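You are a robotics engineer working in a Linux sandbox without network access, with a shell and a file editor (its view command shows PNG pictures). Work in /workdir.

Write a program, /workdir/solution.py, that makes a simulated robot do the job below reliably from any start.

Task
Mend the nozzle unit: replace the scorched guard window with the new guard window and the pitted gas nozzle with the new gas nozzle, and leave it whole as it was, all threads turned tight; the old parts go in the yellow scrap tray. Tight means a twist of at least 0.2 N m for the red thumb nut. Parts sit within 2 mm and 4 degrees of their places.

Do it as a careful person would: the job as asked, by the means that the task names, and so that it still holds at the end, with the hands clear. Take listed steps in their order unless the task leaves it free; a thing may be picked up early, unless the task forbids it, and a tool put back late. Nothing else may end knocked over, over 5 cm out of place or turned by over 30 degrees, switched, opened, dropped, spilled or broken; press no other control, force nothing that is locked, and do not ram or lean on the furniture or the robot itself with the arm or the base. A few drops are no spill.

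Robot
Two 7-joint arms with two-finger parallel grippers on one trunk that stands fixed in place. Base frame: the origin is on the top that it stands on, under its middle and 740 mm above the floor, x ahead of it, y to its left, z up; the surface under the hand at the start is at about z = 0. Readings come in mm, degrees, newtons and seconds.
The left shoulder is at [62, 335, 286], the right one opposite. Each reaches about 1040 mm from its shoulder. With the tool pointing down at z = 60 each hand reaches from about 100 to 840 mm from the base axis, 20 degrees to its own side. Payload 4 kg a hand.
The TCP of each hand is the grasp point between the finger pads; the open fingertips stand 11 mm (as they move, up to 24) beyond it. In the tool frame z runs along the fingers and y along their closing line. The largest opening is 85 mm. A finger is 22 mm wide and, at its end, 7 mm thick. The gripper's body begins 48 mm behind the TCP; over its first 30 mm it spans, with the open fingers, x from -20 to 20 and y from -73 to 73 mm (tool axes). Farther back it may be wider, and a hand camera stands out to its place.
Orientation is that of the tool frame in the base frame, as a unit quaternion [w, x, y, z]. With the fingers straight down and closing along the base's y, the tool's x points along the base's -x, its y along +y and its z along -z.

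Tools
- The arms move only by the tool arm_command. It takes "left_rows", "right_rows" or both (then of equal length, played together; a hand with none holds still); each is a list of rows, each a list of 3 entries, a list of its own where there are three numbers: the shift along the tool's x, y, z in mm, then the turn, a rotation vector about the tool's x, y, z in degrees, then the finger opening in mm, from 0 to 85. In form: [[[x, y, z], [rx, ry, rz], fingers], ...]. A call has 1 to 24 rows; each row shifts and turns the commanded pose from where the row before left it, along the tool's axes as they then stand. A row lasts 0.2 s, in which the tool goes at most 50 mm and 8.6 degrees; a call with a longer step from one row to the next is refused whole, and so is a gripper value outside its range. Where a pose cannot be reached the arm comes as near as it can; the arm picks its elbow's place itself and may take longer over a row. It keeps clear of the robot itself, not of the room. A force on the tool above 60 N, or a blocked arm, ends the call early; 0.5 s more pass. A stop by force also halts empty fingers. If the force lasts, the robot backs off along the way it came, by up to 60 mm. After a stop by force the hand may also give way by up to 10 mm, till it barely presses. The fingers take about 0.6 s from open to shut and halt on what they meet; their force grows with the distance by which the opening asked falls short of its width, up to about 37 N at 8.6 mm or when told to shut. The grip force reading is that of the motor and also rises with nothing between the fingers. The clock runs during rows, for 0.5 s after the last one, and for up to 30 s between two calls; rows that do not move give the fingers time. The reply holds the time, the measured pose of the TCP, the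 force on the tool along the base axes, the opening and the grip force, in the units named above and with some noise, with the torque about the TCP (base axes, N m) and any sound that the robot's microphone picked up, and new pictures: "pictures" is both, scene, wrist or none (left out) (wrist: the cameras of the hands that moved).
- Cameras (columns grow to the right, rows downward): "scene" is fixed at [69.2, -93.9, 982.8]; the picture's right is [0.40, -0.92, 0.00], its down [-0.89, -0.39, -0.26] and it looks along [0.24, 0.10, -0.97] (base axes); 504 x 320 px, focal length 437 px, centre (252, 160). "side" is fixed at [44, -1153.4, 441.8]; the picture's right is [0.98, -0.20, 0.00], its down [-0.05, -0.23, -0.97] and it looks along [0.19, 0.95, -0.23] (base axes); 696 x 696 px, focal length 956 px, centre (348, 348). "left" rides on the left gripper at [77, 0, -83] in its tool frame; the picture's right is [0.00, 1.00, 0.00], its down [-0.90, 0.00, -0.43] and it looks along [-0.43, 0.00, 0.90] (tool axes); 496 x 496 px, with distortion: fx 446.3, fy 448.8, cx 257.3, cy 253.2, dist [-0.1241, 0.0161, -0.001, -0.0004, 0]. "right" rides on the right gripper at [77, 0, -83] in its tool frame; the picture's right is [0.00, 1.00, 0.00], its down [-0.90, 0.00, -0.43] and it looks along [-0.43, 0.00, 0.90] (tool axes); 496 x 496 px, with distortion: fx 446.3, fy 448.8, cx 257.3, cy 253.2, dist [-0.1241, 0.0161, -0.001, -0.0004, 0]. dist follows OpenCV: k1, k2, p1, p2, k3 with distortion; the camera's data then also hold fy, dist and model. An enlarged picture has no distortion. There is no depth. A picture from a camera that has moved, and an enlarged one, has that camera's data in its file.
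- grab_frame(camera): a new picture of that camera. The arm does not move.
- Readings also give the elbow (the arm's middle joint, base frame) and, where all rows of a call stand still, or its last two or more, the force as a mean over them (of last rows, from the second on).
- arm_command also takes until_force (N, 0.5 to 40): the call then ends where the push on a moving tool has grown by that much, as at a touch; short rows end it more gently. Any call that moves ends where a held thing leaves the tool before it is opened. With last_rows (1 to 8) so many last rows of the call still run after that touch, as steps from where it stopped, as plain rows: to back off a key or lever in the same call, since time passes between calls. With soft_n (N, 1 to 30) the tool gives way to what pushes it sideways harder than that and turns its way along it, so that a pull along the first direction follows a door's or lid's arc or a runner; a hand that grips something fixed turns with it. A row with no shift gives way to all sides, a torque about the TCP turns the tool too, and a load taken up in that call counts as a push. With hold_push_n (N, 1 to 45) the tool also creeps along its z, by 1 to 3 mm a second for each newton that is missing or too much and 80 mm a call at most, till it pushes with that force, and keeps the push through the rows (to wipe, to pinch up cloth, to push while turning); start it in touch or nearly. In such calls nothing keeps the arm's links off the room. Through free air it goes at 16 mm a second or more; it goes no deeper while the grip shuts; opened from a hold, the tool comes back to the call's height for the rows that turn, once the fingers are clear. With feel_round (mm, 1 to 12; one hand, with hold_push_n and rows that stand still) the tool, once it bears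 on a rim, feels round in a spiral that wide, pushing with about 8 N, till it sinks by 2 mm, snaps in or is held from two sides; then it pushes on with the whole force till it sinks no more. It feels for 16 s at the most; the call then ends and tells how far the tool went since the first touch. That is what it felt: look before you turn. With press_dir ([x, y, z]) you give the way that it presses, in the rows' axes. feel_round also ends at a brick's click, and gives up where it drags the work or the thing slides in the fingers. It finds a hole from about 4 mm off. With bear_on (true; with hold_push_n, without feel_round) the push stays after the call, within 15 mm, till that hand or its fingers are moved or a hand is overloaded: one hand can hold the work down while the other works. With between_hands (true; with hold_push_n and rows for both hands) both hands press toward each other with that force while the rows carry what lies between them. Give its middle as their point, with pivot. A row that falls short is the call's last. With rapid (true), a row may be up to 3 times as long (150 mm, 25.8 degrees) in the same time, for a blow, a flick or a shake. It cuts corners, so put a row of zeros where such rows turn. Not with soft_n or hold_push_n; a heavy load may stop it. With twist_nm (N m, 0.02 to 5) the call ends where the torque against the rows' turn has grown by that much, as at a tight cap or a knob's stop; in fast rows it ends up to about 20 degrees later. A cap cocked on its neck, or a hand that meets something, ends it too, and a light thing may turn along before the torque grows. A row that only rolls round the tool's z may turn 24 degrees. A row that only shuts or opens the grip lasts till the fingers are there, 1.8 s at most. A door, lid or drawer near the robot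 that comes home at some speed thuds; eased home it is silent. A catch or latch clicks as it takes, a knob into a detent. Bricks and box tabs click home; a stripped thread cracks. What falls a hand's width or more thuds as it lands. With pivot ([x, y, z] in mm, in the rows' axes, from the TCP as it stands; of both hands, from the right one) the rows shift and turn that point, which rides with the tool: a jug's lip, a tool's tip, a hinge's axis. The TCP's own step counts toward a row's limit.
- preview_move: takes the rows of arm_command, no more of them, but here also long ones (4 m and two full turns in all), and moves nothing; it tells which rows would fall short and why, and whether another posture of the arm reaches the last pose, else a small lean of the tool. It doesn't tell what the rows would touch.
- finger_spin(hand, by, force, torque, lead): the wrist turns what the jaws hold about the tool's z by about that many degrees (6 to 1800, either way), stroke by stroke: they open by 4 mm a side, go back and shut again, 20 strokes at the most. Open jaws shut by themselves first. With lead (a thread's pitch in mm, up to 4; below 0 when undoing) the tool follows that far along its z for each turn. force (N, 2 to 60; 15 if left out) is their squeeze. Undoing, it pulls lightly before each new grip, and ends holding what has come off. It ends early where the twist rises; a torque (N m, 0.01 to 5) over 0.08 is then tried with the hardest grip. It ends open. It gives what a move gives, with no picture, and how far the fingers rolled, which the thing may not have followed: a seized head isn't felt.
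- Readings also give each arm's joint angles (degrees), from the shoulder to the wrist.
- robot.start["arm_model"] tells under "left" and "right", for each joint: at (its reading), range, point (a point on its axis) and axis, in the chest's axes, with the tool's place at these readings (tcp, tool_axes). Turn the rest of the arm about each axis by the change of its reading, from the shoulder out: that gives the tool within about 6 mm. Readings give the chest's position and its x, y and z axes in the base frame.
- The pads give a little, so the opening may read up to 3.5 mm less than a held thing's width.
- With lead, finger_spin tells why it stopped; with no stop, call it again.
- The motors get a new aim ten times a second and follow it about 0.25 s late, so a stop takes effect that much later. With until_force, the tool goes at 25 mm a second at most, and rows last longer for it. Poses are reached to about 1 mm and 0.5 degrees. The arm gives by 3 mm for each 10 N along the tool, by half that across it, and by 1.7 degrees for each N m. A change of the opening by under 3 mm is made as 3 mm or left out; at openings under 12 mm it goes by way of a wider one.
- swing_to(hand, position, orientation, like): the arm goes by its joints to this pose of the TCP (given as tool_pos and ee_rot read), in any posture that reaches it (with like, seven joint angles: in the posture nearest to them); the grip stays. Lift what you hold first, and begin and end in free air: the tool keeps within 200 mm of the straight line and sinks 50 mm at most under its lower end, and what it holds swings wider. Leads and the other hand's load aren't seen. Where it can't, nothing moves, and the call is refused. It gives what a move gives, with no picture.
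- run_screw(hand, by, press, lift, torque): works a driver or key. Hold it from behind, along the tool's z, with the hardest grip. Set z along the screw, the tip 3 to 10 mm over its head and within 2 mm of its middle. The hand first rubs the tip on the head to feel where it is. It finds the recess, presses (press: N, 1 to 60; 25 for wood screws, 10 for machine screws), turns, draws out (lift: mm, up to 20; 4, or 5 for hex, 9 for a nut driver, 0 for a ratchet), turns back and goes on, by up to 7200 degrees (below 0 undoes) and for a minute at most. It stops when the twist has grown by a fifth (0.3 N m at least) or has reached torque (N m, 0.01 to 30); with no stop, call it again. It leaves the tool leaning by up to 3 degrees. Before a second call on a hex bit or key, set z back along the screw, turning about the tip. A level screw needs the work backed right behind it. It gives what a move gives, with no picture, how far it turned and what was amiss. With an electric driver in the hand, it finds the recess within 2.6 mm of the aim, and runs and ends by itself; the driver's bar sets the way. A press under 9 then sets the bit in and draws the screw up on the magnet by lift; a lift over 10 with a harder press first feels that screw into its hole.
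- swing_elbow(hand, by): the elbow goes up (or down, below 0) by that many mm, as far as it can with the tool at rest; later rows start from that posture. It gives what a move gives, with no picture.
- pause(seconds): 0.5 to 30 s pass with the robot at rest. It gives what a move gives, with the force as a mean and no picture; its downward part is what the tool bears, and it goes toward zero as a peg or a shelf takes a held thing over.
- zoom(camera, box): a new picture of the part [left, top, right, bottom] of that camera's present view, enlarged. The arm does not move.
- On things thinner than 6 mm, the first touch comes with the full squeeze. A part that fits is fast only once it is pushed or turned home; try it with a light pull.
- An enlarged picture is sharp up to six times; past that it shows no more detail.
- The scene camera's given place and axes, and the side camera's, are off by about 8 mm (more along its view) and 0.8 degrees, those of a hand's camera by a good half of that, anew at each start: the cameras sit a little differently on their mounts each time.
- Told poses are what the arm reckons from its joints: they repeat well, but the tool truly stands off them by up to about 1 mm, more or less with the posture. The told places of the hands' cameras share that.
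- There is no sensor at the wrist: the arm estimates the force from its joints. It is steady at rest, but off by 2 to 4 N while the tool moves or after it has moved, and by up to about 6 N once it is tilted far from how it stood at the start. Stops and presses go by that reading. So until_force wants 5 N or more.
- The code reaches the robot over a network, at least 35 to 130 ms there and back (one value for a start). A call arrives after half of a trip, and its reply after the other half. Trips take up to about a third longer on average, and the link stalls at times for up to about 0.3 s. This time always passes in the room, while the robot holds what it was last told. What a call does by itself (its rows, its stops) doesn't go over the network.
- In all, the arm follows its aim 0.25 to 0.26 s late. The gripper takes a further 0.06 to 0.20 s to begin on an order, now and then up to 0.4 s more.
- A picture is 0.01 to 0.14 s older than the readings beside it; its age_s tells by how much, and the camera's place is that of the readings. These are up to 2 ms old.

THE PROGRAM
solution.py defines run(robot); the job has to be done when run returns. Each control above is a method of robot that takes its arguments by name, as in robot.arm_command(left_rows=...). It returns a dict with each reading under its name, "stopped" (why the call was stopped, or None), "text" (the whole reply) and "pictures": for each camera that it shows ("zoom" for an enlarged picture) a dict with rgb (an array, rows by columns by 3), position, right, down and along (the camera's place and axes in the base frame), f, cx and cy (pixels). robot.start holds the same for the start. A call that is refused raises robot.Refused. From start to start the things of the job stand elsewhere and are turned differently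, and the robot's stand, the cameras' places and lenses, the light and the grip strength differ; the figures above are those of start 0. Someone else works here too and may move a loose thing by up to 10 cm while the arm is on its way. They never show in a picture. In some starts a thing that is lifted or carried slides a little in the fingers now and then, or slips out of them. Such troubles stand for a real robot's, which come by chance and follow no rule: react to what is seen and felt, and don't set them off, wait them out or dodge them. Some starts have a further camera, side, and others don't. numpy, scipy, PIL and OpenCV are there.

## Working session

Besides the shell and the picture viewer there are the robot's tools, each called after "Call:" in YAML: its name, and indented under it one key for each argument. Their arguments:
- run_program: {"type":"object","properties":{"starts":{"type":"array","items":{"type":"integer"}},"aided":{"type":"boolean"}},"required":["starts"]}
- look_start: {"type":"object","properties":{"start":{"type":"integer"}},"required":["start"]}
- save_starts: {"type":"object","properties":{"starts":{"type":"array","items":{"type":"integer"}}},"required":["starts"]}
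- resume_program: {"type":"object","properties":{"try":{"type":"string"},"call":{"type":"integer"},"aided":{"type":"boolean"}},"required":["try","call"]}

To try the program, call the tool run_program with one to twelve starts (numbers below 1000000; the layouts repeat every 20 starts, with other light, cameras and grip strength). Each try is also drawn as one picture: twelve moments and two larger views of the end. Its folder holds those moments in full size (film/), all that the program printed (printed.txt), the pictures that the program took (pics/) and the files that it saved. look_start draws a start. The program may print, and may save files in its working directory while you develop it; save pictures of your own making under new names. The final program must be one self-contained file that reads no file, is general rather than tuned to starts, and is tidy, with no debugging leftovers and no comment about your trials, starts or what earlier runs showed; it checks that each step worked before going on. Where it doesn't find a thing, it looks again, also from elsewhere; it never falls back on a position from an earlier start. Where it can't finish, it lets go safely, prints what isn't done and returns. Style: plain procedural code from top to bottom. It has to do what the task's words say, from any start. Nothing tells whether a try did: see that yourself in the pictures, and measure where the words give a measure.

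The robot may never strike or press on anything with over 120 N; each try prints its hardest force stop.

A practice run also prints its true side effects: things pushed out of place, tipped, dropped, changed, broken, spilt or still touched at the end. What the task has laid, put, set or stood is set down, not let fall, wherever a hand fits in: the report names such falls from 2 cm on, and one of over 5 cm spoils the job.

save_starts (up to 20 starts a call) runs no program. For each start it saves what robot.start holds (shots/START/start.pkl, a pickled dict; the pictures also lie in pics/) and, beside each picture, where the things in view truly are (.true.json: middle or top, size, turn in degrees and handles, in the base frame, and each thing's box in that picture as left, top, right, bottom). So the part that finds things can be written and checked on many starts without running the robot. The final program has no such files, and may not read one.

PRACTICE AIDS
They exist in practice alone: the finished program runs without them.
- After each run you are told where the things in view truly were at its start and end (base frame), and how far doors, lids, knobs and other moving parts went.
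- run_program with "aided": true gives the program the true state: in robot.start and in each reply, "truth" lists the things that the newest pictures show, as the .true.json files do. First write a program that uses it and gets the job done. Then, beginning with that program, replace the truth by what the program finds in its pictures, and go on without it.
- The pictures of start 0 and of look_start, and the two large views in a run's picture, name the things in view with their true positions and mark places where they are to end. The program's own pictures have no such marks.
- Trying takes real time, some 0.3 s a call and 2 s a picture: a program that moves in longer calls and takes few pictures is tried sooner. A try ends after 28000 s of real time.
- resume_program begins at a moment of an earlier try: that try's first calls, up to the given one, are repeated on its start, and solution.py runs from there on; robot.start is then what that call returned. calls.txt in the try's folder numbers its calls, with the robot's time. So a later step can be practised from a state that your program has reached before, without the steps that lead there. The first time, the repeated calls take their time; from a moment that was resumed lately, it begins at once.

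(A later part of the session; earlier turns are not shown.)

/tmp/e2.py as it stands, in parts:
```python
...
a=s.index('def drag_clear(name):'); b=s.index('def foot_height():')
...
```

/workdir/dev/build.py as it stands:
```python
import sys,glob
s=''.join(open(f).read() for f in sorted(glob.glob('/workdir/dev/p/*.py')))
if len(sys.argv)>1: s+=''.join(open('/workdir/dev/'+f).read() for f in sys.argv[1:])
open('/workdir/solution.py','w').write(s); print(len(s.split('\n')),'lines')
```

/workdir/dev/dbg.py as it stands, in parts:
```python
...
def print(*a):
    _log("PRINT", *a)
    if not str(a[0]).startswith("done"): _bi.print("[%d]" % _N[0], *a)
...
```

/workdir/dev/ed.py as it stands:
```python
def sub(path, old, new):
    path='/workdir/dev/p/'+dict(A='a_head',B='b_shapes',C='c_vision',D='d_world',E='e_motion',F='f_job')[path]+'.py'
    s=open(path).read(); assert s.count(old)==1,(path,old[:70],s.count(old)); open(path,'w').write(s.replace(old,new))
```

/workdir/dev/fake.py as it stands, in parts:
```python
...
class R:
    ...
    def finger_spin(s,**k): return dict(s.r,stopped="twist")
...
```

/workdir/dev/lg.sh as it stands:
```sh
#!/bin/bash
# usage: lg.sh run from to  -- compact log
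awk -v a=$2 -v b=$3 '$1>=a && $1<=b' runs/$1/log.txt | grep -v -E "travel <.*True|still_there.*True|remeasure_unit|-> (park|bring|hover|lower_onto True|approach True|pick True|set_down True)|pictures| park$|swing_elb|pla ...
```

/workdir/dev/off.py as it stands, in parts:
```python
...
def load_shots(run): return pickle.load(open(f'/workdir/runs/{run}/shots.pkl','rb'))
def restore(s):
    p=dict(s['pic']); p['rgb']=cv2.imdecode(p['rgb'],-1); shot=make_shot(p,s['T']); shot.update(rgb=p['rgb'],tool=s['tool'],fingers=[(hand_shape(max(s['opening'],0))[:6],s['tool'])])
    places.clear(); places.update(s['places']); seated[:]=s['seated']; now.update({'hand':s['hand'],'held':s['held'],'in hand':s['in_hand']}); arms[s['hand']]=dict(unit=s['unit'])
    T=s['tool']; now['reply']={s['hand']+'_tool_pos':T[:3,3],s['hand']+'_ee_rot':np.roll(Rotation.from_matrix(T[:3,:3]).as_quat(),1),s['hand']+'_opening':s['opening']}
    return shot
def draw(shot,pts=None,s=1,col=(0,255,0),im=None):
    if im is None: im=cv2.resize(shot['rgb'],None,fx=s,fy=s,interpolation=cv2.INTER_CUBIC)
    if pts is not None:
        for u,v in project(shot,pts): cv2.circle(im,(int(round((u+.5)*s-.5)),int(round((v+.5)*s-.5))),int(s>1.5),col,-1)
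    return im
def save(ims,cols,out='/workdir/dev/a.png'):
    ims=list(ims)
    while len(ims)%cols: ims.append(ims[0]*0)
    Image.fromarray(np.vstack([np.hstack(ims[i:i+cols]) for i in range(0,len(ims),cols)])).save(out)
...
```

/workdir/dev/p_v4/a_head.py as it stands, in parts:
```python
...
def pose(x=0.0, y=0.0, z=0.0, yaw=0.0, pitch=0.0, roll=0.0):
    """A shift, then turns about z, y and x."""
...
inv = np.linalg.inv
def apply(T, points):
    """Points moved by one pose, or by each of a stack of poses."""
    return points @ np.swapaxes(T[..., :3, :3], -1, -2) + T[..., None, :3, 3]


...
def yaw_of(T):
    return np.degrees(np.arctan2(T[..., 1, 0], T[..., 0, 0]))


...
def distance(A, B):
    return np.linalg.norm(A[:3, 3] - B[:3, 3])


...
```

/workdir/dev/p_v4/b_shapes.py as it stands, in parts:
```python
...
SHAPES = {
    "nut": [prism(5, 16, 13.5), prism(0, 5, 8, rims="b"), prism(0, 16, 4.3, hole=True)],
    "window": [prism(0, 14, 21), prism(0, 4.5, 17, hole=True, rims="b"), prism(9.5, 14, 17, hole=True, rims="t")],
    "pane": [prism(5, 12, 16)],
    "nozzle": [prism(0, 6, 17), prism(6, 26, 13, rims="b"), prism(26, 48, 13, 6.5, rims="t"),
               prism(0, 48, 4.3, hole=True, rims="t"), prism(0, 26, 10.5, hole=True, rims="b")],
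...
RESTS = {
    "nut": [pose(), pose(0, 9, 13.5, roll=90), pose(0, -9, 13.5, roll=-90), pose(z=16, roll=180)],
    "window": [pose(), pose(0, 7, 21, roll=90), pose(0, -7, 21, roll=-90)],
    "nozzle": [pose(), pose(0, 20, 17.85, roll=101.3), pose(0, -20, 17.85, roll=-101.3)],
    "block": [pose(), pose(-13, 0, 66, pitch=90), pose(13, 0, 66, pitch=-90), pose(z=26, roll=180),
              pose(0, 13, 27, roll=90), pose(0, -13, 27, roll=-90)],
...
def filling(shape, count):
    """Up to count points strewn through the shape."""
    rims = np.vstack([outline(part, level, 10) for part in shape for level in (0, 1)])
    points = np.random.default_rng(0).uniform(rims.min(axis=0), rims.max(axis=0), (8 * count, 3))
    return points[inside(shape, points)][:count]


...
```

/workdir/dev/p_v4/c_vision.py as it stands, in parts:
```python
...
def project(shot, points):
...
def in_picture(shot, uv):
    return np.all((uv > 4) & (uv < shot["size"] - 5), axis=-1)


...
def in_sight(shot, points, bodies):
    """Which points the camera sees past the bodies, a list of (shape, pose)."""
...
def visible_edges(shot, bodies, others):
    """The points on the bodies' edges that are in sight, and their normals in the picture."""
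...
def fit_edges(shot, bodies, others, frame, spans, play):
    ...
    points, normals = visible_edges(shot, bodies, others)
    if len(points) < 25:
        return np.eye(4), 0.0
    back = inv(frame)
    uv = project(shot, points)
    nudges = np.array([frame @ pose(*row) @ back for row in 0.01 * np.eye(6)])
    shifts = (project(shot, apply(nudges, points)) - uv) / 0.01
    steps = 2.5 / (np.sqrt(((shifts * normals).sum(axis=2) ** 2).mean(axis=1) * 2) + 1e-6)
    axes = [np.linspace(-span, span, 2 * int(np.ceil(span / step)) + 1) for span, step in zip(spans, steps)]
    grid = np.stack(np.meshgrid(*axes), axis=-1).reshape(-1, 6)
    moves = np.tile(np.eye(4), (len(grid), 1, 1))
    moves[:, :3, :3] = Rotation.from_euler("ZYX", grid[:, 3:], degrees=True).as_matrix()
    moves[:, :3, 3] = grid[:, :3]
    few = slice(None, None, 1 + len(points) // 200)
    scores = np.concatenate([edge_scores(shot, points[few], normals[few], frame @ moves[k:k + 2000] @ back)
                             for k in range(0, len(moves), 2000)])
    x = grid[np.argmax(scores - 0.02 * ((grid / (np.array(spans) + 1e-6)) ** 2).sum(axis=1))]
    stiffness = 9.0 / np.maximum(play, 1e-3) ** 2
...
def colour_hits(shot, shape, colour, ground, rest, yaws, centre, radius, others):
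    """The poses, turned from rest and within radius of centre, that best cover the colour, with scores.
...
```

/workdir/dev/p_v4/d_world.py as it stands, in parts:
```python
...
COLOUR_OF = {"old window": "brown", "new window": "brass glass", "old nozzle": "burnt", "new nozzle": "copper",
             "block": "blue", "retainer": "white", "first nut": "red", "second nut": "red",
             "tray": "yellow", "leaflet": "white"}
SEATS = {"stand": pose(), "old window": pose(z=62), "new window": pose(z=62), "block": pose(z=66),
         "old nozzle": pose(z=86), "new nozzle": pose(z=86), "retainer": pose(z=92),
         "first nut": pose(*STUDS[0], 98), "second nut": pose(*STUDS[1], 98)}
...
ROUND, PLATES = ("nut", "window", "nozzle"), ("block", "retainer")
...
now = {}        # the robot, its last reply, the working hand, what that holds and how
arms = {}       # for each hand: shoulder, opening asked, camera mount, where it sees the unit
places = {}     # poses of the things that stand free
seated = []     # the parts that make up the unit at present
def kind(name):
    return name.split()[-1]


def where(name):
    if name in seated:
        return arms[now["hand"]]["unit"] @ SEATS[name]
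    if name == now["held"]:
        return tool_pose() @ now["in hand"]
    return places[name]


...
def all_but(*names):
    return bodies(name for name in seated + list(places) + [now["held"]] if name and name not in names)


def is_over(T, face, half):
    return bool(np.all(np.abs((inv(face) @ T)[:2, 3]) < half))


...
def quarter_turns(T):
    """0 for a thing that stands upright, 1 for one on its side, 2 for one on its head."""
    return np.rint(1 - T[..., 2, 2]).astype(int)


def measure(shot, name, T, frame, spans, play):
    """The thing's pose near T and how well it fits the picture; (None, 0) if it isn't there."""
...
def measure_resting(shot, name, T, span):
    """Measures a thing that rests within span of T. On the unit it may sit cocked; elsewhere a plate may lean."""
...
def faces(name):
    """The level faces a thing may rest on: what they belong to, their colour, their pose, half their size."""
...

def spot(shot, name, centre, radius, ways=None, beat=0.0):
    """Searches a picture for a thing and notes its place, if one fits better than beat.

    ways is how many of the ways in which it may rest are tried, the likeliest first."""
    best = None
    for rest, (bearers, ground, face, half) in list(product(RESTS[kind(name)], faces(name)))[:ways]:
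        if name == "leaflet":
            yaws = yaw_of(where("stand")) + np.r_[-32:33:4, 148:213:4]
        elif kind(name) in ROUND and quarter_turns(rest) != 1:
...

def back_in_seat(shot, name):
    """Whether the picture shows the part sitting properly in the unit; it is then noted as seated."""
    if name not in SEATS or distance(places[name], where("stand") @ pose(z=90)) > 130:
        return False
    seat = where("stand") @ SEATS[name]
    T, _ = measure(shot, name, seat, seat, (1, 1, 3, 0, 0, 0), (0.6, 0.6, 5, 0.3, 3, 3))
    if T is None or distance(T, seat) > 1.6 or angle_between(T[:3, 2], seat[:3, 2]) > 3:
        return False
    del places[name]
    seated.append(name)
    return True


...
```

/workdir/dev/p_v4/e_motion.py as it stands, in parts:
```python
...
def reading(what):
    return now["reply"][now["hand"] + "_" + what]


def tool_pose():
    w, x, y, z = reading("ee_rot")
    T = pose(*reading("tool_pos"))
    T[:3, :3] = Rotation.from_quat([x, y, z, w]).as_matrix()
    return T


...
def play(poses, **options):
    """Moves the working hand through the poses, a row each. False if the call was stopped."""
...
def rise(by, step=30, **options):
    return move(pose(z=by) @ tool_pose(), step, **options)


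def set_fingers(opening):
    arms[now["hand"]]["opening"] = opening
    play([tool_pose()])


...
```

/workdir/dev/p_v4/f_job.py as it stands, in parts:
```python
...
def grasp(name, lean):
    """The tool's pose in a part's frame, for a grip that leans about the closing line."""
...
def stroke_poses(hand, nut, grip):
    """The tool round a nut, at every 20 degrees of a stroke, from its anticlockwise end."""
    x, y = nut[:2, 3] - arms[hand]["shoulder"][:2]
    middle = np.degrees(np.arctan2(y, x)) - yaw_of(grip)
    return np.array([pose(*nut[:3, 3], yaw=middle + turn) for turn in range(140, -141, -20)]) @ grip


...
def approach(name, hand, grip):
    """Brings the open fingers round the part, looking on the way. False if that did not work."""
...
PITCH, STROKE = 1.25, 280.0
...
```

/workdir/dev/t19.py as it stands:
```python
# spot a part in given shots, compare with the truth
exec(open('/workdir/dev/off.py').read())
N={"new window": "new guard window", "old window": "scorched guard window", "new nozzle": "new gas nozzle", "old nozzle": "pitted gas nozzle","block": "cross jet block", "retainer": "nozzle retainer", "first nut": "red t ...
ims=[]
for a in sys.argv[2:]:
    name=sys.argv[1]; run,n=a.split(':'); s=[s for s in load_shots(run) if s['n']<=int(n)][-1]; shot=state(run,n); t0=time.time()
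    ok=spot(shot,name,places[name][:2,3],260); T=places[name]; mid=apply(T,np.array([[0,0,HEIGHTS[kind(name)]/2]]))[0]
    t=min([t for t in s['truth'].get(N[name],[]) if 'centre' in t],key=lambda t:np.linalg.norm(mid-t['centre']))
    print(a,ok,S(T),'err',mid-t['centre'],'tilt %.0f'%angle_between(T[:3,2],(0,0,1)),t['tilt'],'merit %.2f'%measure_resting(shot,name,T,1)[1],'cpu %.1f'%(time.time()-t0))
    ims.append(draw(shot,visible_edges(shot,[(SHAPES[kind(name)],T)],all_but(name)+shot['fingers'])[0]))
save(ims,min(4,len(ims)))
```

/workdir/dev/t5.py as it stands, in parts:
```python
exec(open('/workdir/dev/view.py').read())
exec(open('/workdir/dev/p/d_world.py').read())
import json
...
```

View /workdir/dev/a.png

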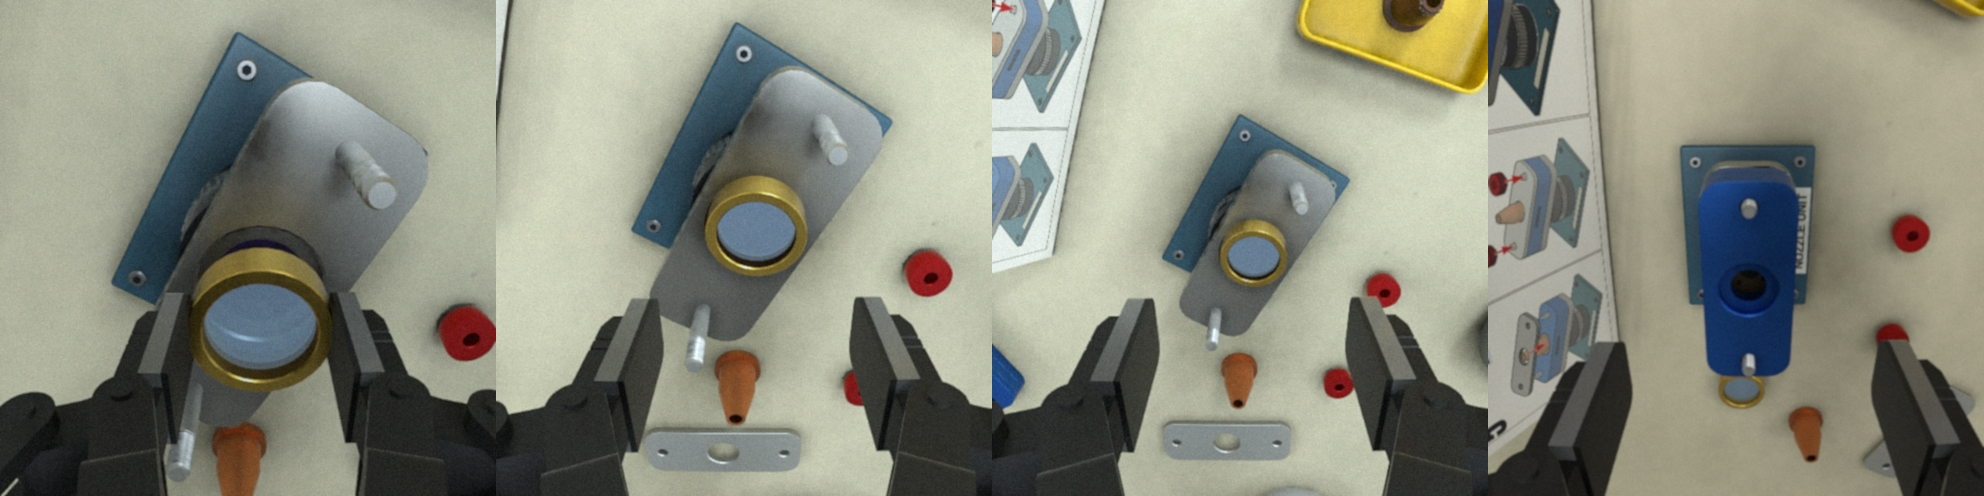

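```bash
cd /workdir; python3 - <<'E'
exec(open('/workdir/dev/ed.py').read())
sub('D','''    seat = where("stand") @ SEATS[name]
    T, _ = measure(''','''    if any(np.allclose(SEATS[name], SEATS[other]) for other in seated):
        return False
    seat = where("stand") @ SEATS[name]
    T, _ = measure(''')
sub('D','''    if T is None or distance(T, seat) > 1.6 or angle''','''    if T is None or distance(T, seat) > (2.6 if kind(name) == "nozzle" else 1.8) or angle''')
E
cat > dev/t26.py <<'E'
# searches for parts that are NOT in the picture: anything found is a false match
exec(open('/workdir/dev/off.py').read())
import os,collections
rng=np.random.default_rng(int(sys.argv[2])); t0=time.time(); R=collections.defaultdict(list); ims=[]
runs=sorted(glob.glob(f'/workdir/runs/{sys.argv[1]}_start*'))
while time.time()-t0<float(sys.argv[3]):
    run=os.path.basename(rng.choice(runs)); SH=[s for s in load_shots(run) if s['tool'][2,3]>85 and not s['held'] and 'new nozzle' in s['places'] or s['tool'][2,3]>200 and 'tray' in s['places']]
    for s in [SH[k] for k in rng.permutation(len(SH))[:4]]:
        for name in s['places']:
            shot=restore(s)
            if name in('leaflet',): continue
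            pts=apply(places[name],filling(SHAPES[kind(name)],100))
            if in_picture(shot,project(shot,pts)).any(): continue
            c=apply(shot['T'],np.array([[0,0,shot['T'][2,3]]]))[0]
            if spot(shot,name,c[:2],260):
                T=places[name]; o=min((distance(T,where(o)),o) for o in seated+list(places) if o!=name)
                R[name].append('[%s:%d m%.2f q%d z%.0f %s@%.0f]'%(run[-3:],s['n'],measure_resting(shot,name,T,1)[1],quarter_turns(T),T[2,3],o[1],o[0]))
                ims.append(draw(shot,visible_edges(shot,[(SHAPES[kind(name)],T)],all_but(name)+shot['fingers'])[0]))
            else: R[name].append('.')
for k,v in R.items(): print(k,len(v),''.join(x for x in v if x!='.'))
if ims: save(ims[:8],4,'/tmp/f%s.png'%sys.argv[2])
E
(python3 dev/t26.py 018 1 480 > /tmp/o1 2>&1 &  python3 dev/t26.py 018 2 480 > /tmp/o2 2>&1; wait); cat /tmp/o1 /tmp/o2
```

```text
Still running in the background as job /tmp/bash_jobs.1000/42c4e39a57f5 (pid 8165).
```

```bash
cat /tmp/o1 /tmp/o2; ls /tmp/f*.png; cd /tmp; python3 -c "
from PIL import Image; import numpy as np, glob
Image.fromarray(np.vstack([np.array(Image.open(f)) for f in sorted(glob.glob('/tmp/f[12].png'))])).save('/workdir/dev/a.png')"
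```

```text
tray 15 
first nut 11 
second nut 6 
old nozzle 11 
block 4 
old window 5 
new window 3 
new nozzle 14 
retainer 7 [304:201 m1.00 q0 z61 old window@1]
tray 25 
second nut 18 
old nozzle 12 
new window 14 
new nozzle 18 
first nut 11 
retainer 12 [306:206 m1.44 q0 z62 old window@1][307:327 m1.40 q0 z60 old window@4][302:249 m0.00 q0 z14 new window@149][302:245 m1.15 q0 z17 new window@226][309:204 m1.29 q0 z62 old window@1]
block 6 
old window 6 
/tmp/f1.png
/tmp/f2.png
```

View /workdir/dev/a.png

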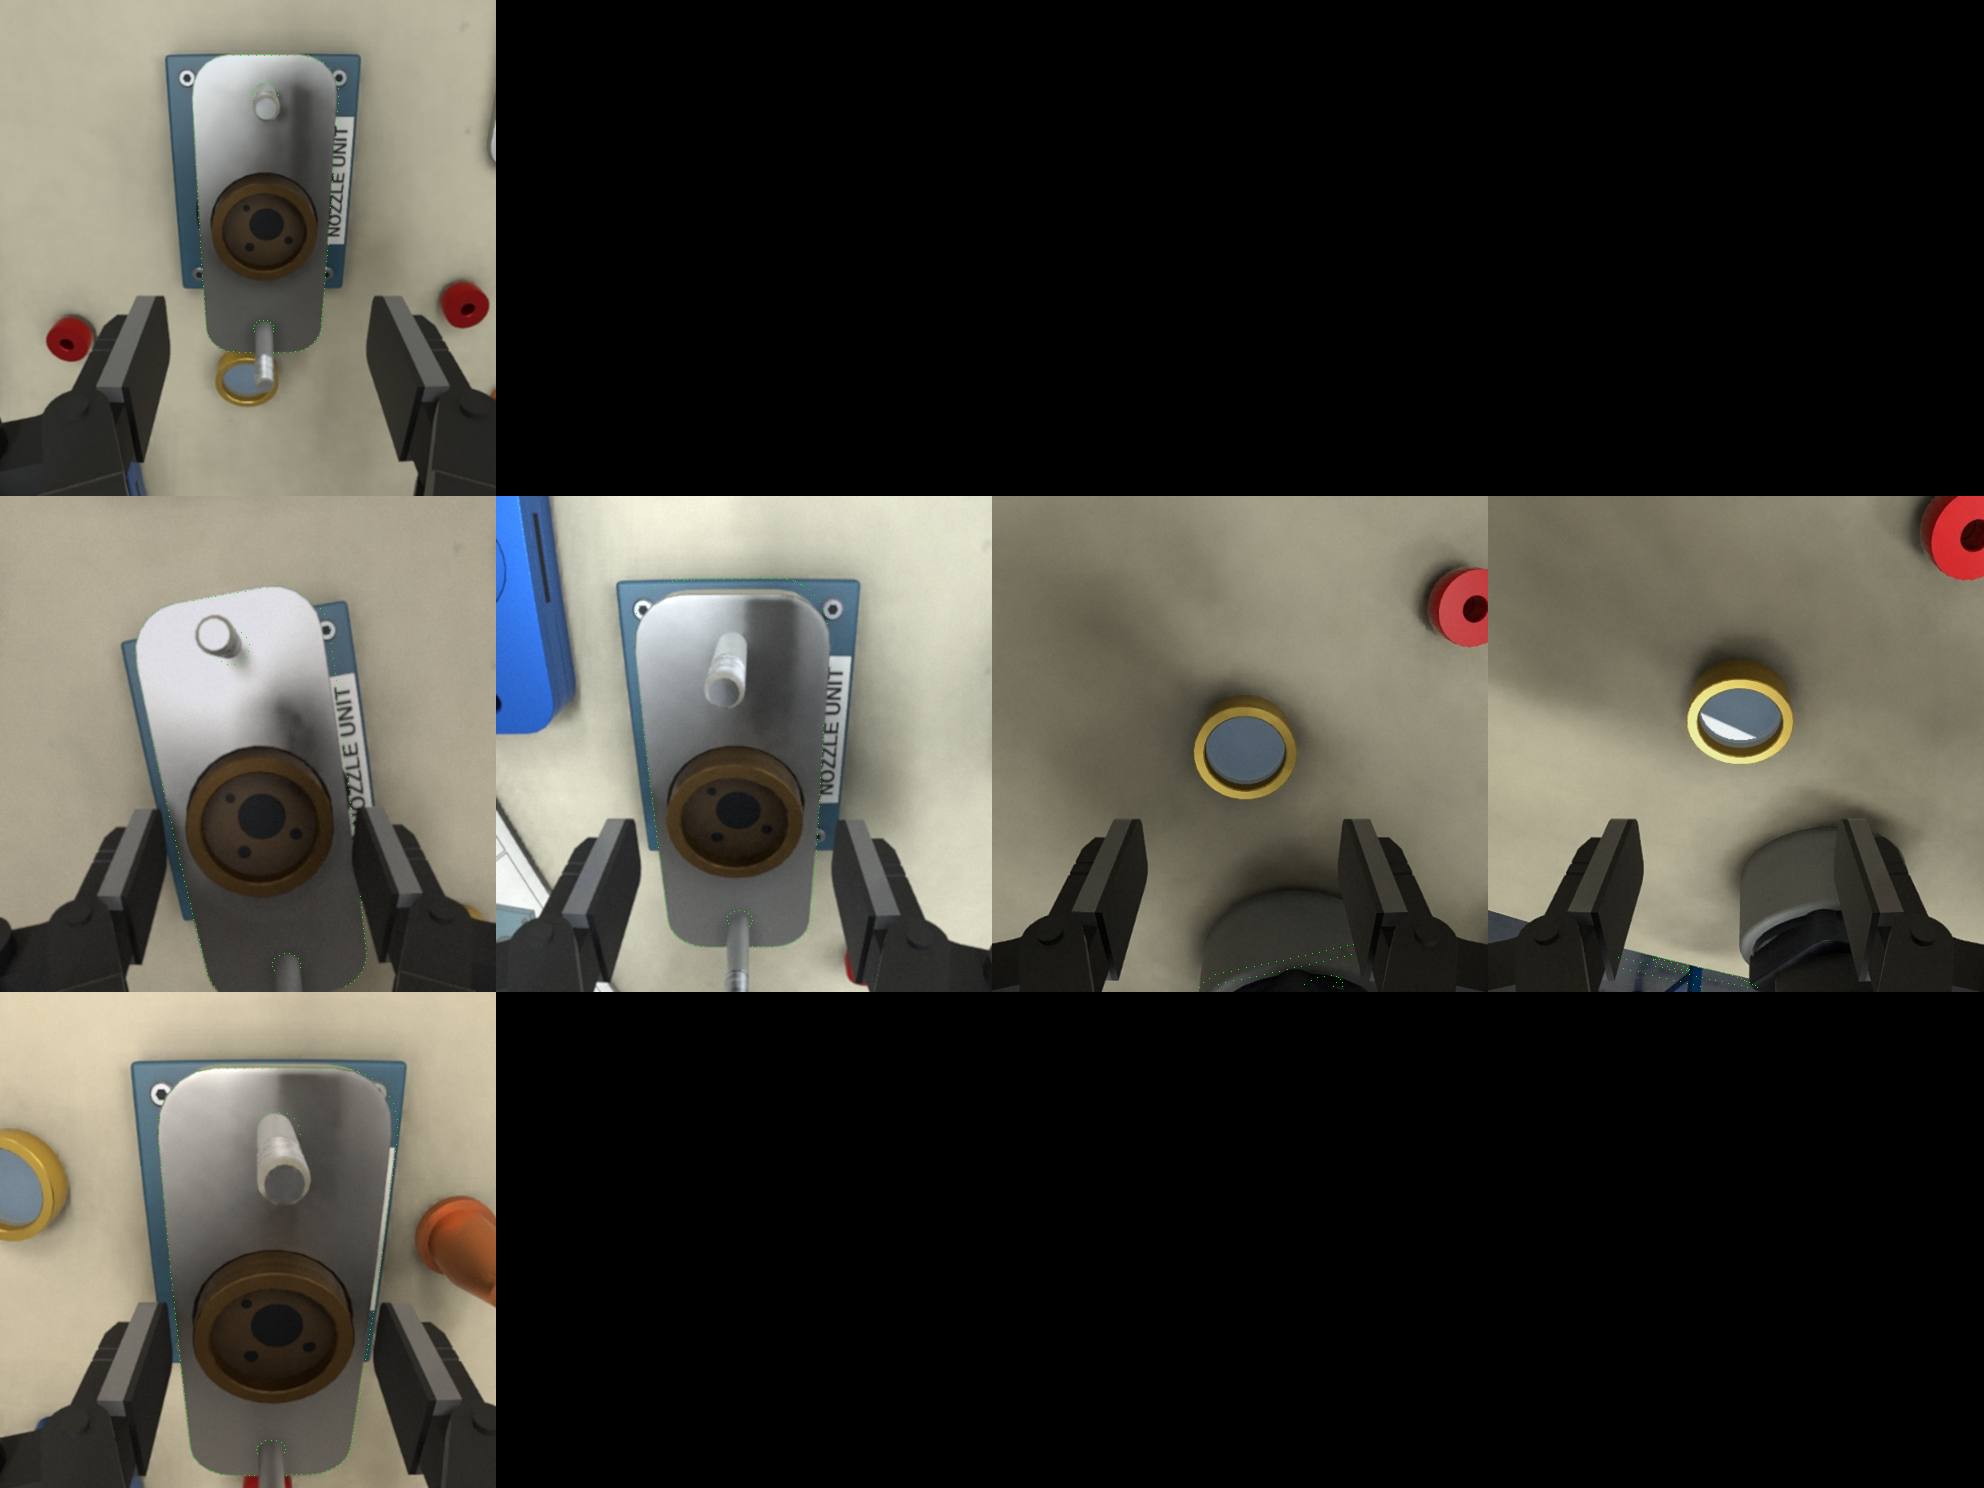

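```bash
cd /workdir; python3 - <<'E'
exec(open('/workdir/dev/ed.py').read())
s=open('/workdir/dev/p/d_world.py').read()
a=s.index('def spot(shot'); b=s.index('def back_in_seat')
new='''def candidates(shot, name, rest, face, centre, radius):
    """Poses, with scores, at which the picture's colours suggest the thing, resting in that way on that face."""
    bearers, ground, top, half = face
    if name == "leaflet":
        yaws = yaw_of(where("stand")) + np.r_[-32:33:4, 148:213:4]
    elif kind(name) in ROUND and quarter_turns(rest) != 1:
        yaws = [yaw_of(places.get(name, top))]
    else:
        yaws = yaw_of(places.get(name, top)) + np.arange(-90.0, 90.0, 7.5)
    looks = SHAPES[kind(name)], COLOUR_OF[name], ground
    if name == "new window" and not quarter_turns(rest):
        looks = SHAPES["pane"], "glass", None
    area = (top[:2, 3], 85) if bearers else (centre, radius)
    hits = colour_hits(shot, *looks, pose(z=top[2, 3]) @ rest, yaws, *area, all_but(name, *bearers) + shot["fingers"])
    if name == "leaflet":       # it faces the unit
        hits = [(T, score) for T, score in hits if (inv(T) @ where("stand"))[2, 3] > 0]
    return [(T, score) for T, score in hits if is_over(T, top, half)][:6]


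def spot(shot, name, centre, radius, ways=None, beat=0.0):
    """Searches a picture for a thing and notes its place, if one fits better than beat.

    ways is how many of the ways in which it may rest are tried, the likeliest first."""
    best, body = None, filling(SHAPES[kind(name)], 60)
    for rest, face in list(product(RESTS[kind(name)], faces(name)))[:ways]:
        fits = []
        for guess, score in candidates(shot, name, rest, face, centre, radius):
            T, merit = measure_resting(shot, name, guess, dict(leaflet=24, tray=8).get(name, 5))
            if name == "new window" and quarter_turns(rest):    # the tray's and the stand's rims look much like that
                merit = merit - 0.3 if merit > 1.45 else 0
            if merit > max(beat, 1.3 * ("stand" in face[0])):
                if name not in SEATS or in_sight(shot, apply(T, body), all_but(name) + shot["fingers"]).mean() > 0.4:
                    fits.append((merit + score, merit, T))
        if fits:
            _, merit, best = max(fits, key=lambda fit: fit[0])
            beat = merit + 0.02
    if best is not None:
        places[name] = best
    return best is not None


'''
open('/workdir/dev/p/d_world.py','w').write(s[:a]+new+s[b:])
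E
python3 dev/t19.py retainer 018_start304:201 018_start306:206 018_start307:327 018_start302:249 018_start302:245 018_start309:204 | cut -c1-70; (timeout 400 python3 dev/t25.py window retainer > /tmp/o1 &  timeout 400 python3 dev/t25.py nut block > /tmp/o2; wait); cat /tmp/o1 /tmp/o2
```

```text
Still running in the background as job /tmp/bash_jobs.1000/6d42934a3e07 (pid 8267).
```

```bash
cat /tmp/bash_jobs.1000/6d42934a3e07/stdout; ps aux | grep python | head
```

```text
018_start304:201 False <185.6 -94.7 -0.0|90.2 -0.0 0.0> err [ 0.64  0.
018_start306:206 False <184.9 -95.9 0.0|90.4 -0.0 0.0> err [-0.15  0.1
018_start307:327 False <84.0 -146.7 0.0|90.1 -0.0 -0.0> err [-0.97  0.
018_start302:249 False <235.4 205.7 -0.0|59.9 0.0 -0.0> err [-0.65 -0.
018_start302:245 False <235.4 205.7 -0.0|59.9 0.0 -0.0> err [-0.65 -0.
018_start309:204 False <185.3 6.1 -0.0|-59.8 0.0 -0.0> err [ 0.31  0.1
('new window', 'other', 'BAD') ..[out 017/0:273 t0].[out 017/9:369 t180][out 017/9:396 t180][out 017/9:399 t180]
('new window', 'other', 'none') [out 017/9:445 t180][out 017/9:454 t180]
('new window', 'usual', 'none') [miss 017/9:361 t180]
('new window', 'usual', 'ok') .
('old window', 'other', 'BAD') ........[BAD 017/14:358 t25].
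('old window', 'other', 'ok') ...
('old window', 'usual', 'none') ..[BAD 017/14:368 t25].
('old window', 'usual', 'ok') ............
('retainer', 'other', 'none') [out 016/1:335 t0]
('retainer', 'other', 'ok') ....
('retainer', 'usual', 'none') .[miss 016/12:524 t7].[out 016/16:223 t0]...
('retainer', 'usual', 'ok') ............
agent     8538  0.0  0.0   4320  2664 ?        S    18:01   0:00 grep python
```

```bash
cd /workdir; python3 - <<'E'
exec(open('/workdir/dev/ed.py').read())
sub('C','''    axes = [np.linspace(-span, span, 2 * int(np.ceil(span / step)) + 1) for span, step in zip(spans, steps)]
''','''    while np.prod(2 * np.ceil(spans / steps) + 1) > 60000:
        steps *= 1.1
    axes = [np.linspace(-span, span, 2 * int(np.ceil(span / step)) + 1) for span, step in zip(spans, steps)]
''')
E
(timeout 560 python3 dev/t25.py nozzle block > /tmp/o1 &  timeout 560 python3 dev/t25.py nut > /tmp/o2; wait); cat /tmp/o1 /tmp/o2
```

```text
('block', 'other', 'BAD') [BAD 017/14:239 t13]
('block', 'other', 'ok') ......
('block', 'usual', 'none') [BAD 011/5:243 t0].
('block', 'usual', 'ok') .........
('new nozzle', 'other', 'ok') ...
('new nozzle', 'usual', 'none') [out 017/3:479 t0]
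('old nozzle', 'other', 'BAD') ..
('old nozzle', 'other', 'none') [BAD 017/16:209 t102][BAD 017/9:198 t102]
('old nozzle', 'other', 'ok') ......
('old nozzle', 'usual', 'BAD') .
('old nozzle', 'usual', 'ok') ............
('nut', 'other', 'BAD') [BAD 015/2:286 t43][BAD 015/7:93 t0]
('nut', 'other', 'none') ....[miss 015/2:227 t90][BAD 015/2:284 t43][BAD 015/2:352 t40][out 015/7:106 t0][miss 015/8:121 t90]...
('nut', 'other', 'ok') .................[BAD 015/16:300 t90]..[BAD 015/2:273 t43][BAD 015/2:319 t43]..
('nut', 'usual', 'none') [miss 014/13:177 t0][out 014/3:328 t10].[BAD 014/3:350 t10][miss 014/5:299 t0][out 014/9:454 t0][out 014/9:510 t0][miss 015/13:340 t0][out 015/13:349 t0][out 015/2:82 t0][out 015/7:84 t0][BAD 015/7:161 t0]
('nut', 'usual', 'ok') ............
```

```bash
cd /workdir; cat > dev/tq.py <<'E'

def run(robot):
    now.update({"robot": robot, "reply": robot.start, "hand": "right", "held": None, "scene shift": pose()})
    for hand, y in (("left", 335), ("right", -335)):
        arms[hand] = dict(shoulder=np.array([62., y, 286]), opening=85, unit=pose(335, -20, 0, -90))
    now["reply"] = robot.pause(seconds=0.5)
    seated.extend(["stand", "new window", "block", "new nozzle", "retainer", "first nut", "second nut"])
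    places["leaflet"] = pose(610, -67, 0, -98) @ pose(0, -29.5, 132.5, roll=63)
    for name in ("first nut", "second nut"):
        grip = grasp(name, 0)
        start = inv(where(name)) @ stroke_poses("right", where(name), grip)[7]
        print(approach(name, "right", start))
        set_fingers(0)
        def state():
            r = robot.pause(seconds=0.6); now["reply"] = r
            t = robot.grab_frame(camera="right")["truth"]
            n = min([x for x in t if "nut" in x["name"] and "centre" in x], key=lambda x: np.linalg.norm(np.array(x["centre"][:2]) - where(name)[:2, 3]))
            print("yaw %.1f Tz %.3f nut %s" % (yaw_of(tool_pose()), r["right_wrist_torque"][2], n["yaw"]))
        state()
        for k in range(8):
            play([tool_pose() @ pose(yaw=-0.8)])
            state()
        set_fingers(38); state(); rise(60)
E
python3 dev/build.py tq.py; tail -2 runs/018_start304/calls.txt
```

```text
1498 lines
422 800.6 s preview_move
423 804.3 s arm_command
```

Call:
resume_program:
  try: "018_start304"
  call: 423
  aided: true

```text
start 304: the program ran to its end; ended at 870 s after 80 calls; force stops 0; side effects: none; picture: runs/019_start304/film.png
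truly, at the start (base frame, mm): new guard window middle [345.0, 113.0, 7.0], turned -11.0 degrees; cross jet block middle [335.0, -20.0, 79.0], turned -90.0 degrees; new gas nozzle middle [150.0, 144.0, 24.0], turned 16.0 degrees; nozzle retainer middle [335.0, -20.0, 95.0], turned -90.0 degrees; red thumb nut middle [335.0, 32.0, 106.0], turned -90.0 degrees; red thumb nut middle [335.0, -72.0, 106.0], turned -90.0 degrees; pitted gas nozzle middle [335.0, -20.0, 110.0], turned -90.0 degrees; yellow scrap tray top [298.0, -289.0, 4.0], turned -83.0 degrees; nozzle unit leaflet middle [610.0, -67.0, 133.0], turned -98.0 degrees; yellow scrap tray middle [298.0, -289.0, 15.0], turned -83.0 degrees
truly, at the end (base frame, mm): new guard window middle [335.0, -20.0, 69.0], turned -11.0 degrees; cross jet block middle [335.0, -20.0, 79.0], turned -90.0 degrees; new gas nozzle middle [335.0, -20.0, 110.0], turned 15.0 degrees; nozzle retainer middle [335.0, -20.0, 95.0], turned -90.0 degrees; red thumb nut middle [335.0, 32.0, 106.0], turned 3.0 degrees; red thumb nut middle [335.0, -72.0, 106.0], turned 51.0 degrees; scorched guard window middle [302.0, -322.0, 11.0], turned -93.0 degrees; pitted gas nozzle middle [290.0, -258.0, 28.0], turned -93.0 degrees; yellow scrap tray top [298.0, -289.0, 4.0], turned -83.0 degrees; yellow scrap tray middle [298.0, -289.0, 15.0], turned -83.0 degrees; nozzle unit leaflet middle [610.0, -67.0, 133.0], turned -98.0 degrees
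True
yaw 53.3 Tz 0.250 nut 1.0
yaw 54.1 Tz 0.200 nut 1.0
yaw 54.9 Tz 0.000 nut 1.0
yaw 55.8 Tz 0.110 nut 1.0
yaw 56.7 Tz 0.090 nut 2.0
yaw 57.2 Tz -0.140 nut 2.0
yaw 58.2 Tz 0.040 nut 2.0
yaw 59.1 Tz 0.090 nut 2.0
yaw 59.7 Tz 0.110 nut 3.0
yaw 59.7 Tz 0.030 nut 3.0
True
yaw 44.3 Tz 0.240 nut 50.0
yaw 44.9 Tz 0.360 nut 50.0
yaw 46.1 Tz 0.390 nut 51.0
yaw 46.8 Tz 0.230 nut 51.0
yaw 47.5 Tz 0.160 nut 51.0
yaw 48.3 Tz 0.140 nut 51.0
yaw 49.0 Tz 0.220 nut 51.0
yaw 49.7 Tz 0.050 nut 51.0
yaw 50.7 Tz 0.210 nut 51.0
yaw 50.7 Tz 0.140 nut 51.0
```

```bash
cd /workdir; python3 - <<'E'
s=open('dev/tq.py').read()
s=s.replace('''            r = robot.pause(seconds=0.6); now["reply"] = r
''','''            R = [robot.pause(seconds=0.5) for _ in range(16)]; r = now["reply"] = R[-1]; tz = np.mean([x["right_wrist_torque"][2] for x in R])
''').replace('r["right_wrist_torque"][2], n["yaw"]','tz, n["yaw"]')
s=s.replace('''        set_fingers(0)
        def state''','''        def state''').replace('''        state()
        for k in range(8):
            play([tool_pose() @ pose(yaw=-0.8)])''','''        state(); set_fingers(0); state()
        for k in range(10):
            play([tool_pose() @ pose(yaw=-3 if name == "first nut" else 2)])''')
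open('dev/tq.py','w').write(s)
E
python3 dev/build.py tq.py
```

```text
1497 lines
```

Call:
resume_program:
  try: "018_start304"
  call: 423
  aided: true

```text
start 304: the program ran to its end; ended at 1289 s after 486 calls; force stops 0; side effects: none; picture: runs/020_start304/film.png
truly, at the start (base frame, mm): new guard window middle [345.0, 113.0, 7.0], turned -11.0 degrees; cross jet block middle [335.0, -20.0, 79.0], turned -90.0 degrees; new gas nozzle middle [150.0, 144.0, 24.0], turned 16.0 degrees; nozzle retainer middle [335.0, -20.0, 95.0], turned -90.0 degrees; red thumb nut middle [335.0, 32.0, 106.0], turned -90.0 degrees; red thumb nut middle [335.0, -72.0, 106.0], turned -90.0 degrees; pitted gas nozzle middle [335.0, -20.0, 110.0], turned -90.0 degrees; yellow scrap tray top [298.0, -289.0, 4.0], turned -83.0 degrees; nozzle unit leaflet middle [610.0, -67.0, 133.0], turned -98.0 degrees; yellow scrap tray middle [298.0, -289.0, 15.0], turned -83.0 degrees
truly, at the end (base frame, mm): cross jet block middle [335.0, -20.0, 79.0], turned -90.0 degrees; new gas nozzle middle [335.0, -20.0, 110.0], turned 15.0 degrees; nozzle retainer middle [335.0, -20.0, 95.0], turned -90.0 degrees; red thumb nut middle [335.0, 32.0, 106.0], turned 14.0 degrees; red thumb nut middle [335.0, -72.0, 106.0], turned 51.0 degrees; scorched guard window middle [302.0, -322.0, 11.0], turned -93.0 degrees; pitted gas nozzle middle [290.0, -258.0, 28.0], turned -93.0 degrees; yellow scrap tray top [298.0, -289.0, 4.0], turned -83.0 degrees; yellow scrap tray middle [298.0, -289.0, 15.0], turned -83.0 degrees; nozzle unit leaflet middle [610.0, -67.0, 133.0], turned -98.0 degrees
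True
yaw 53.3 Tz 0.167 nut 0.0
yaw 53.2 Tz 0.168 nut 1.0
yaw 56.5 Tz 0.146 nut 2.0
yaw 59.3 Tz 0.066 nut 2.0
yaw 62.3 Tz 0.158 nut 3.0
yaw 65.7 Tz 0.220 nut 3.0
yaw 68.2 Tz 0.248 nut 3.0
yaw 71.4 Tz 0.143 nut 3.0
yaw 74.4 Tz 0.145 nut 4.0
yaw 77.4 Tz 0.071 nut 7.0
yaw 80.3 Tz 0.101 nut 10.0
yaw 83.5 Tz 0.147 nut 14.0
yaw 83.5 Tz 0.141 nut 14.0
True
yaw 44.0 Tz 0.245 nut 51.0
yaw 44.2 Tz 0.288 nut 51.0
yaw 41.9 Tz 0.245 nut 50.0
yaw 39.9 Tz 0.134 nut 50.0
yaw 37.9 Tz 0.067 nut 50.0
yaw 36.0 Tz 0.142 nut 50.0
yaw 33.8 Tz 0.134 nut 51.0
yaw 32.0 Tz 0.094 nut 51.0
yaw 29.8 Tz 0.124 nut 51.0
yaw 28.1 Tz 0.104 nut 51.0
yaw 26.1 Tz 0.084 nut 51.0
yaw 24.2 Tz 0.147 nut 51.0
yaw 24.0 Tz 0.024 nut 51.0
```

```bash
cd /workdir; dev/lg.sh 018_start304 338 362 150 | grep -E "\* [LR]" | cut -c1-120 | tail -22; python3 - <<'E'
s=open('dev/tq.py').read()
a=s.index('        def state'); 
s=s[:a]+'''        def state(tag):
            t = robot.grab_frame(camera="right")["truth"]
            n = min([x for x in t if "nut" in x["name"] and "centre" in x], key=lambda x: np.linalg.norm(np.array(x["centre"][:2]) - where(name)[:2, 3]))
            print(tag, "yaw %.1f Tz %.2f nut %s" % (yaw_of(tool_pose()), reading("wrist_torque")[2], n["yaw"]), (now["reply"]["stopped"] or "")[-60:], now["reply"]["text"].split("rolled")[-1][:8] if "spin" in tag else "", "CRACK" * ("crack" in now["reply"]["text"]))
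        state("start")
        if name == "first nut":
            for tq in (0.15, 0.2, 0.25, 0.3, 0.35, 0.4, 0.5):
                set_fingers(0)
                play([tool_pose() @ pose(yaw=-2 * k) for k in range(1, 13)], twist_nm=tq); state("undo %.2f" % tq)
                set_fingers(36)
        else:
            z = tool_pose()[2, 3]
            for tq in (0.2, 0.3, 0.4, 0.5, 0.6, 0.8):
                now["reply"] = robot.finger_spin(hand="right", by=60, force=30, torque=tq, lead=PITCH); state("spin %.2f" % tq)
        set_fingers(38); rise(60)
'''
open('dev/tq.py','w').write(s)
E
python3 dev/build.py tq.py
```

```text
338 * L 12 <334.7 -72.3 127.4|84.9 -0.2> o 36.3 F [ 0. 1.9 -0.7] Tz 0.00 j7 -95 el 37,-14,527 
339 * L 1 <334.6 -72.2 127.2|84.9 -0.1> o 28.1 F [-0.6 1.9 -0.1] Tz 0.00 j7 -95 el 38,-14,527 
340 * L 12 <335.2 -71.8 126.5|164.4 0.1> o 28.1 F [-1.4 0.9 0.4] Tz 0.04 j7 95 el 391,224,523 
341 * L 1 <335.3 -71.8 126.6|164.9 0.1> o 36.3 F [-0.6 0.5 0.1] Tz 0.12 j7 95 el 391,224,524 
342 * L 12 <335.0 -72.0 125.1|84.5 -0.0> o 36.3 F [-0.1 1.1 1.2] Tz 0.12 j7 -94 el 36,-18,521 
343 * L 1 <334.8 -71.9 125.1|84.4 -0.0> o 27.3 F [-0.7 1.3 1.9] Tz 0.10 j7 -94 el 36,-18,521 
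344 * L 12 <335.2 -71.9 123.6|165.2 -0.0> o 27.7 F [-1.2 0.9 -0.8] Tz 0.33 j7 96 el 383,222,533 
345 * L 1 <335.3 -72.0 123.9|164.6 -0.0> o 36.3 F [ 0.4 1.3 -1. ] Tz 0.20 j7 97 el 383,222,533 
346 * L 12 <334.4 -71.7 125.1|84.7 -0.1> o 36.3 F [ 1.1 -0.5 -0.6] Tz 0.08 j7 -94 el 35,-18,521 
347 * L 1 <334.7 -71.6 124.7|84.6 -0.3> o 27.7 F [-0.3 -1.1 0.7] Tz -0.04 j7 -94 el 36,-18,522 
348 * L 12 <335.3 -71.9 123.2|164.8 0.3> o 27.7 F [ 1.2 -1.1 -3.6] Tz -0.12 j7 96 el 383,222,533 
349 * L 1 <335.4 -72.1 122.0|164.7 0.2> o 36.3 F [-1.2 0.8 1.3] Tz 0.05 j7 96 el 384,222,532 
350 * L 6 <335.4 -71.7 129.3|-55.2 -0.1> o 36.3 F [-0.2 1.3 -0.7] Tz -0.02 j7 20 el 126,81,618 
351 * L 1 <335.1 -71.5 125.1|-55.5 -0.0> o 36.3 F [-0.6 1.3 -0.1] Tz 0.28 j7 21 el 127,79,617 
352 * L finger_sp 0 {by: 300, force: 30, torque: 0.3, lead: 1.25} <334.8 -71.6 125.0|-61.5 0.1> o 41.7 F [0.1 2.1 0.8] T
353 * L 3 <334.1 -71.7 191.9|-61.5 -0.1> o 36.3 F [1.9 0.8 0.1] Tz -0.03 j7 22 el 121,113,641 
355 * L 1 <334.3 -71.6 191.3|-61.5 0.1> o 36.3 F [1.8 1. 0.3] Tz -0.01 j7 22 el 122,113,641 
357 * L 8 <459.9 82.2 91.3|-60.1 0.3> o 36.3 F [-1.6 0.9 0.2] Tz -0.04 j7 50 el 232,127,612 
359 * L 3 <459.0 80.3 47.4|-59.7 -0.3> o 36.3 F [ 0.6 -0.1 0.4] Tz 0.16 j7 52 el 253,116,593 
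361 * L 5 {uf: 9} <458.8 81.7 26.7|-60.2 -0.2> o 36.3 F [0.7 1.8 0.2] Tz 0.24 j7 54 el 265,113,582 
1502 lines
```

Call:
resume_program:
  try: "018_start304"
  call: 423
  aided: true

```text
start 304: the program ran to its end; ended at 928 s after 64 calls; force stops 0; side effects: none; picture: runs/021_start304/film.png
truly, at the start (base frame, mm): new guard window middle [345.0, 113.0, 7.0], turned -11.0 degrees; cross jet block middle [335.0, -20.0, 79.0], turned -90.0 degrees; new gas nozzle middle [150.0, 144.0, 24.0], turned 16.0 degrees; nozzle retainer middle [335.0, -20.0, 95.0], turned -90.0 degrees; red thumb nut middle [335.0, 32.0, 106.0], turned -90.0 degrees; red thumb nut middle [335.0, -72.0, 106.0], turned -90.0 degrees; pitted gas nozzle middle [335.0, -20.0, 110.0], turned -90.0 degrees; yellow scrap tray top [298.0, -289.0, 4.0], turned -83.0 degrees; nozzle unit leaflet middle [610.0, -67.0, 133.0], turned -98.0 degrees; yellow scrap tray middle [298.0, -289.0, 15.0], turned -83.0 degrees
truly, at the end (base frame, mm): cross jet block middle [335.0, -20.0, 79.0], turned -90.0 degrees; new gas nozzle middle [335.0, -20.0, 110.0], turned 15.0 degrees; nozzle retainer middle [335.0, -20.0, 95.0], turned -90.0 degrees; red thumb nut middle [335.0, 32.0, 106.0], turned 48.0 degrees; red thumb nut middle [335.0, -72.0, 106.0], turned 48.0 degrees; scorched guard window middle [302.0, -322.0, 11.0], turned -93.0 degrees; pitted gas nozzle middle [290.0, -258.0, 28.0], turned -93.0 degrees; yellow scrap tray top [298.0, -289.0, 4.0], turned -83.0 degrees; yellow scrap tray middle [298.0, -289.0, 15.0], turned -83.0 degrees; nozzle unit leaflet middle [610.0, -67.0, 133.0], turned -98.0 degrees
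True
start yaw 53.3 Tz 0.11 nut 0.0   
undo 0.15 yaw 53.5 Tz 0.26 nut 1.0 the amount asked; the commanded pose is now the measured one  
undo 0.20 yaw 54.9 Tz 0.24 nut 1.0 the amount asked; the commanded pose is now the measured one  
undo 0.25 yaw 69.3 Tz 0.03 nut 1.0 the amount asked; the commanded pose is now the measured one  
undo 0.30 yaw 69.9 Tz 0.15 nut 2.0 the amount asked; the commanded pose is now the measured one  
undo 0.35 yaw 93.1 Tz -0.08 nut 3.0   
undo 0.40 yaw 117.3 Tz -0.03 nut 24.0   
undo 0.50 yaw 141.6 Tz 0.02 nut 48.0   
True
start yaw 44.0 Tz 0.07 nut 50.0   
spin 0.20 yaw 0.8 Tz 0.05 nut 50.0 the twist at the wrist rose to the torque asked for : 42.0
s 
spin 0.30 yaw 1.0 Tz 0.11 nut 50.0 the twist at the wrist rose to the torque asked for : 0.0
st 
spin 0.40 yaw -59.1 Tz 0.00 nut 49.0  : 60.0
s 
spin 0.50 yaw -119.1 Tz 0.11 nut 49.0  : 60.0
s 
spin 0.60 yaw -178.9 Tz 0.14 nut 48.0  : 60.0
s 
spin 0.80 yaw -177.7 Tz 0.06 nut 48.0  : 60.0
s
```

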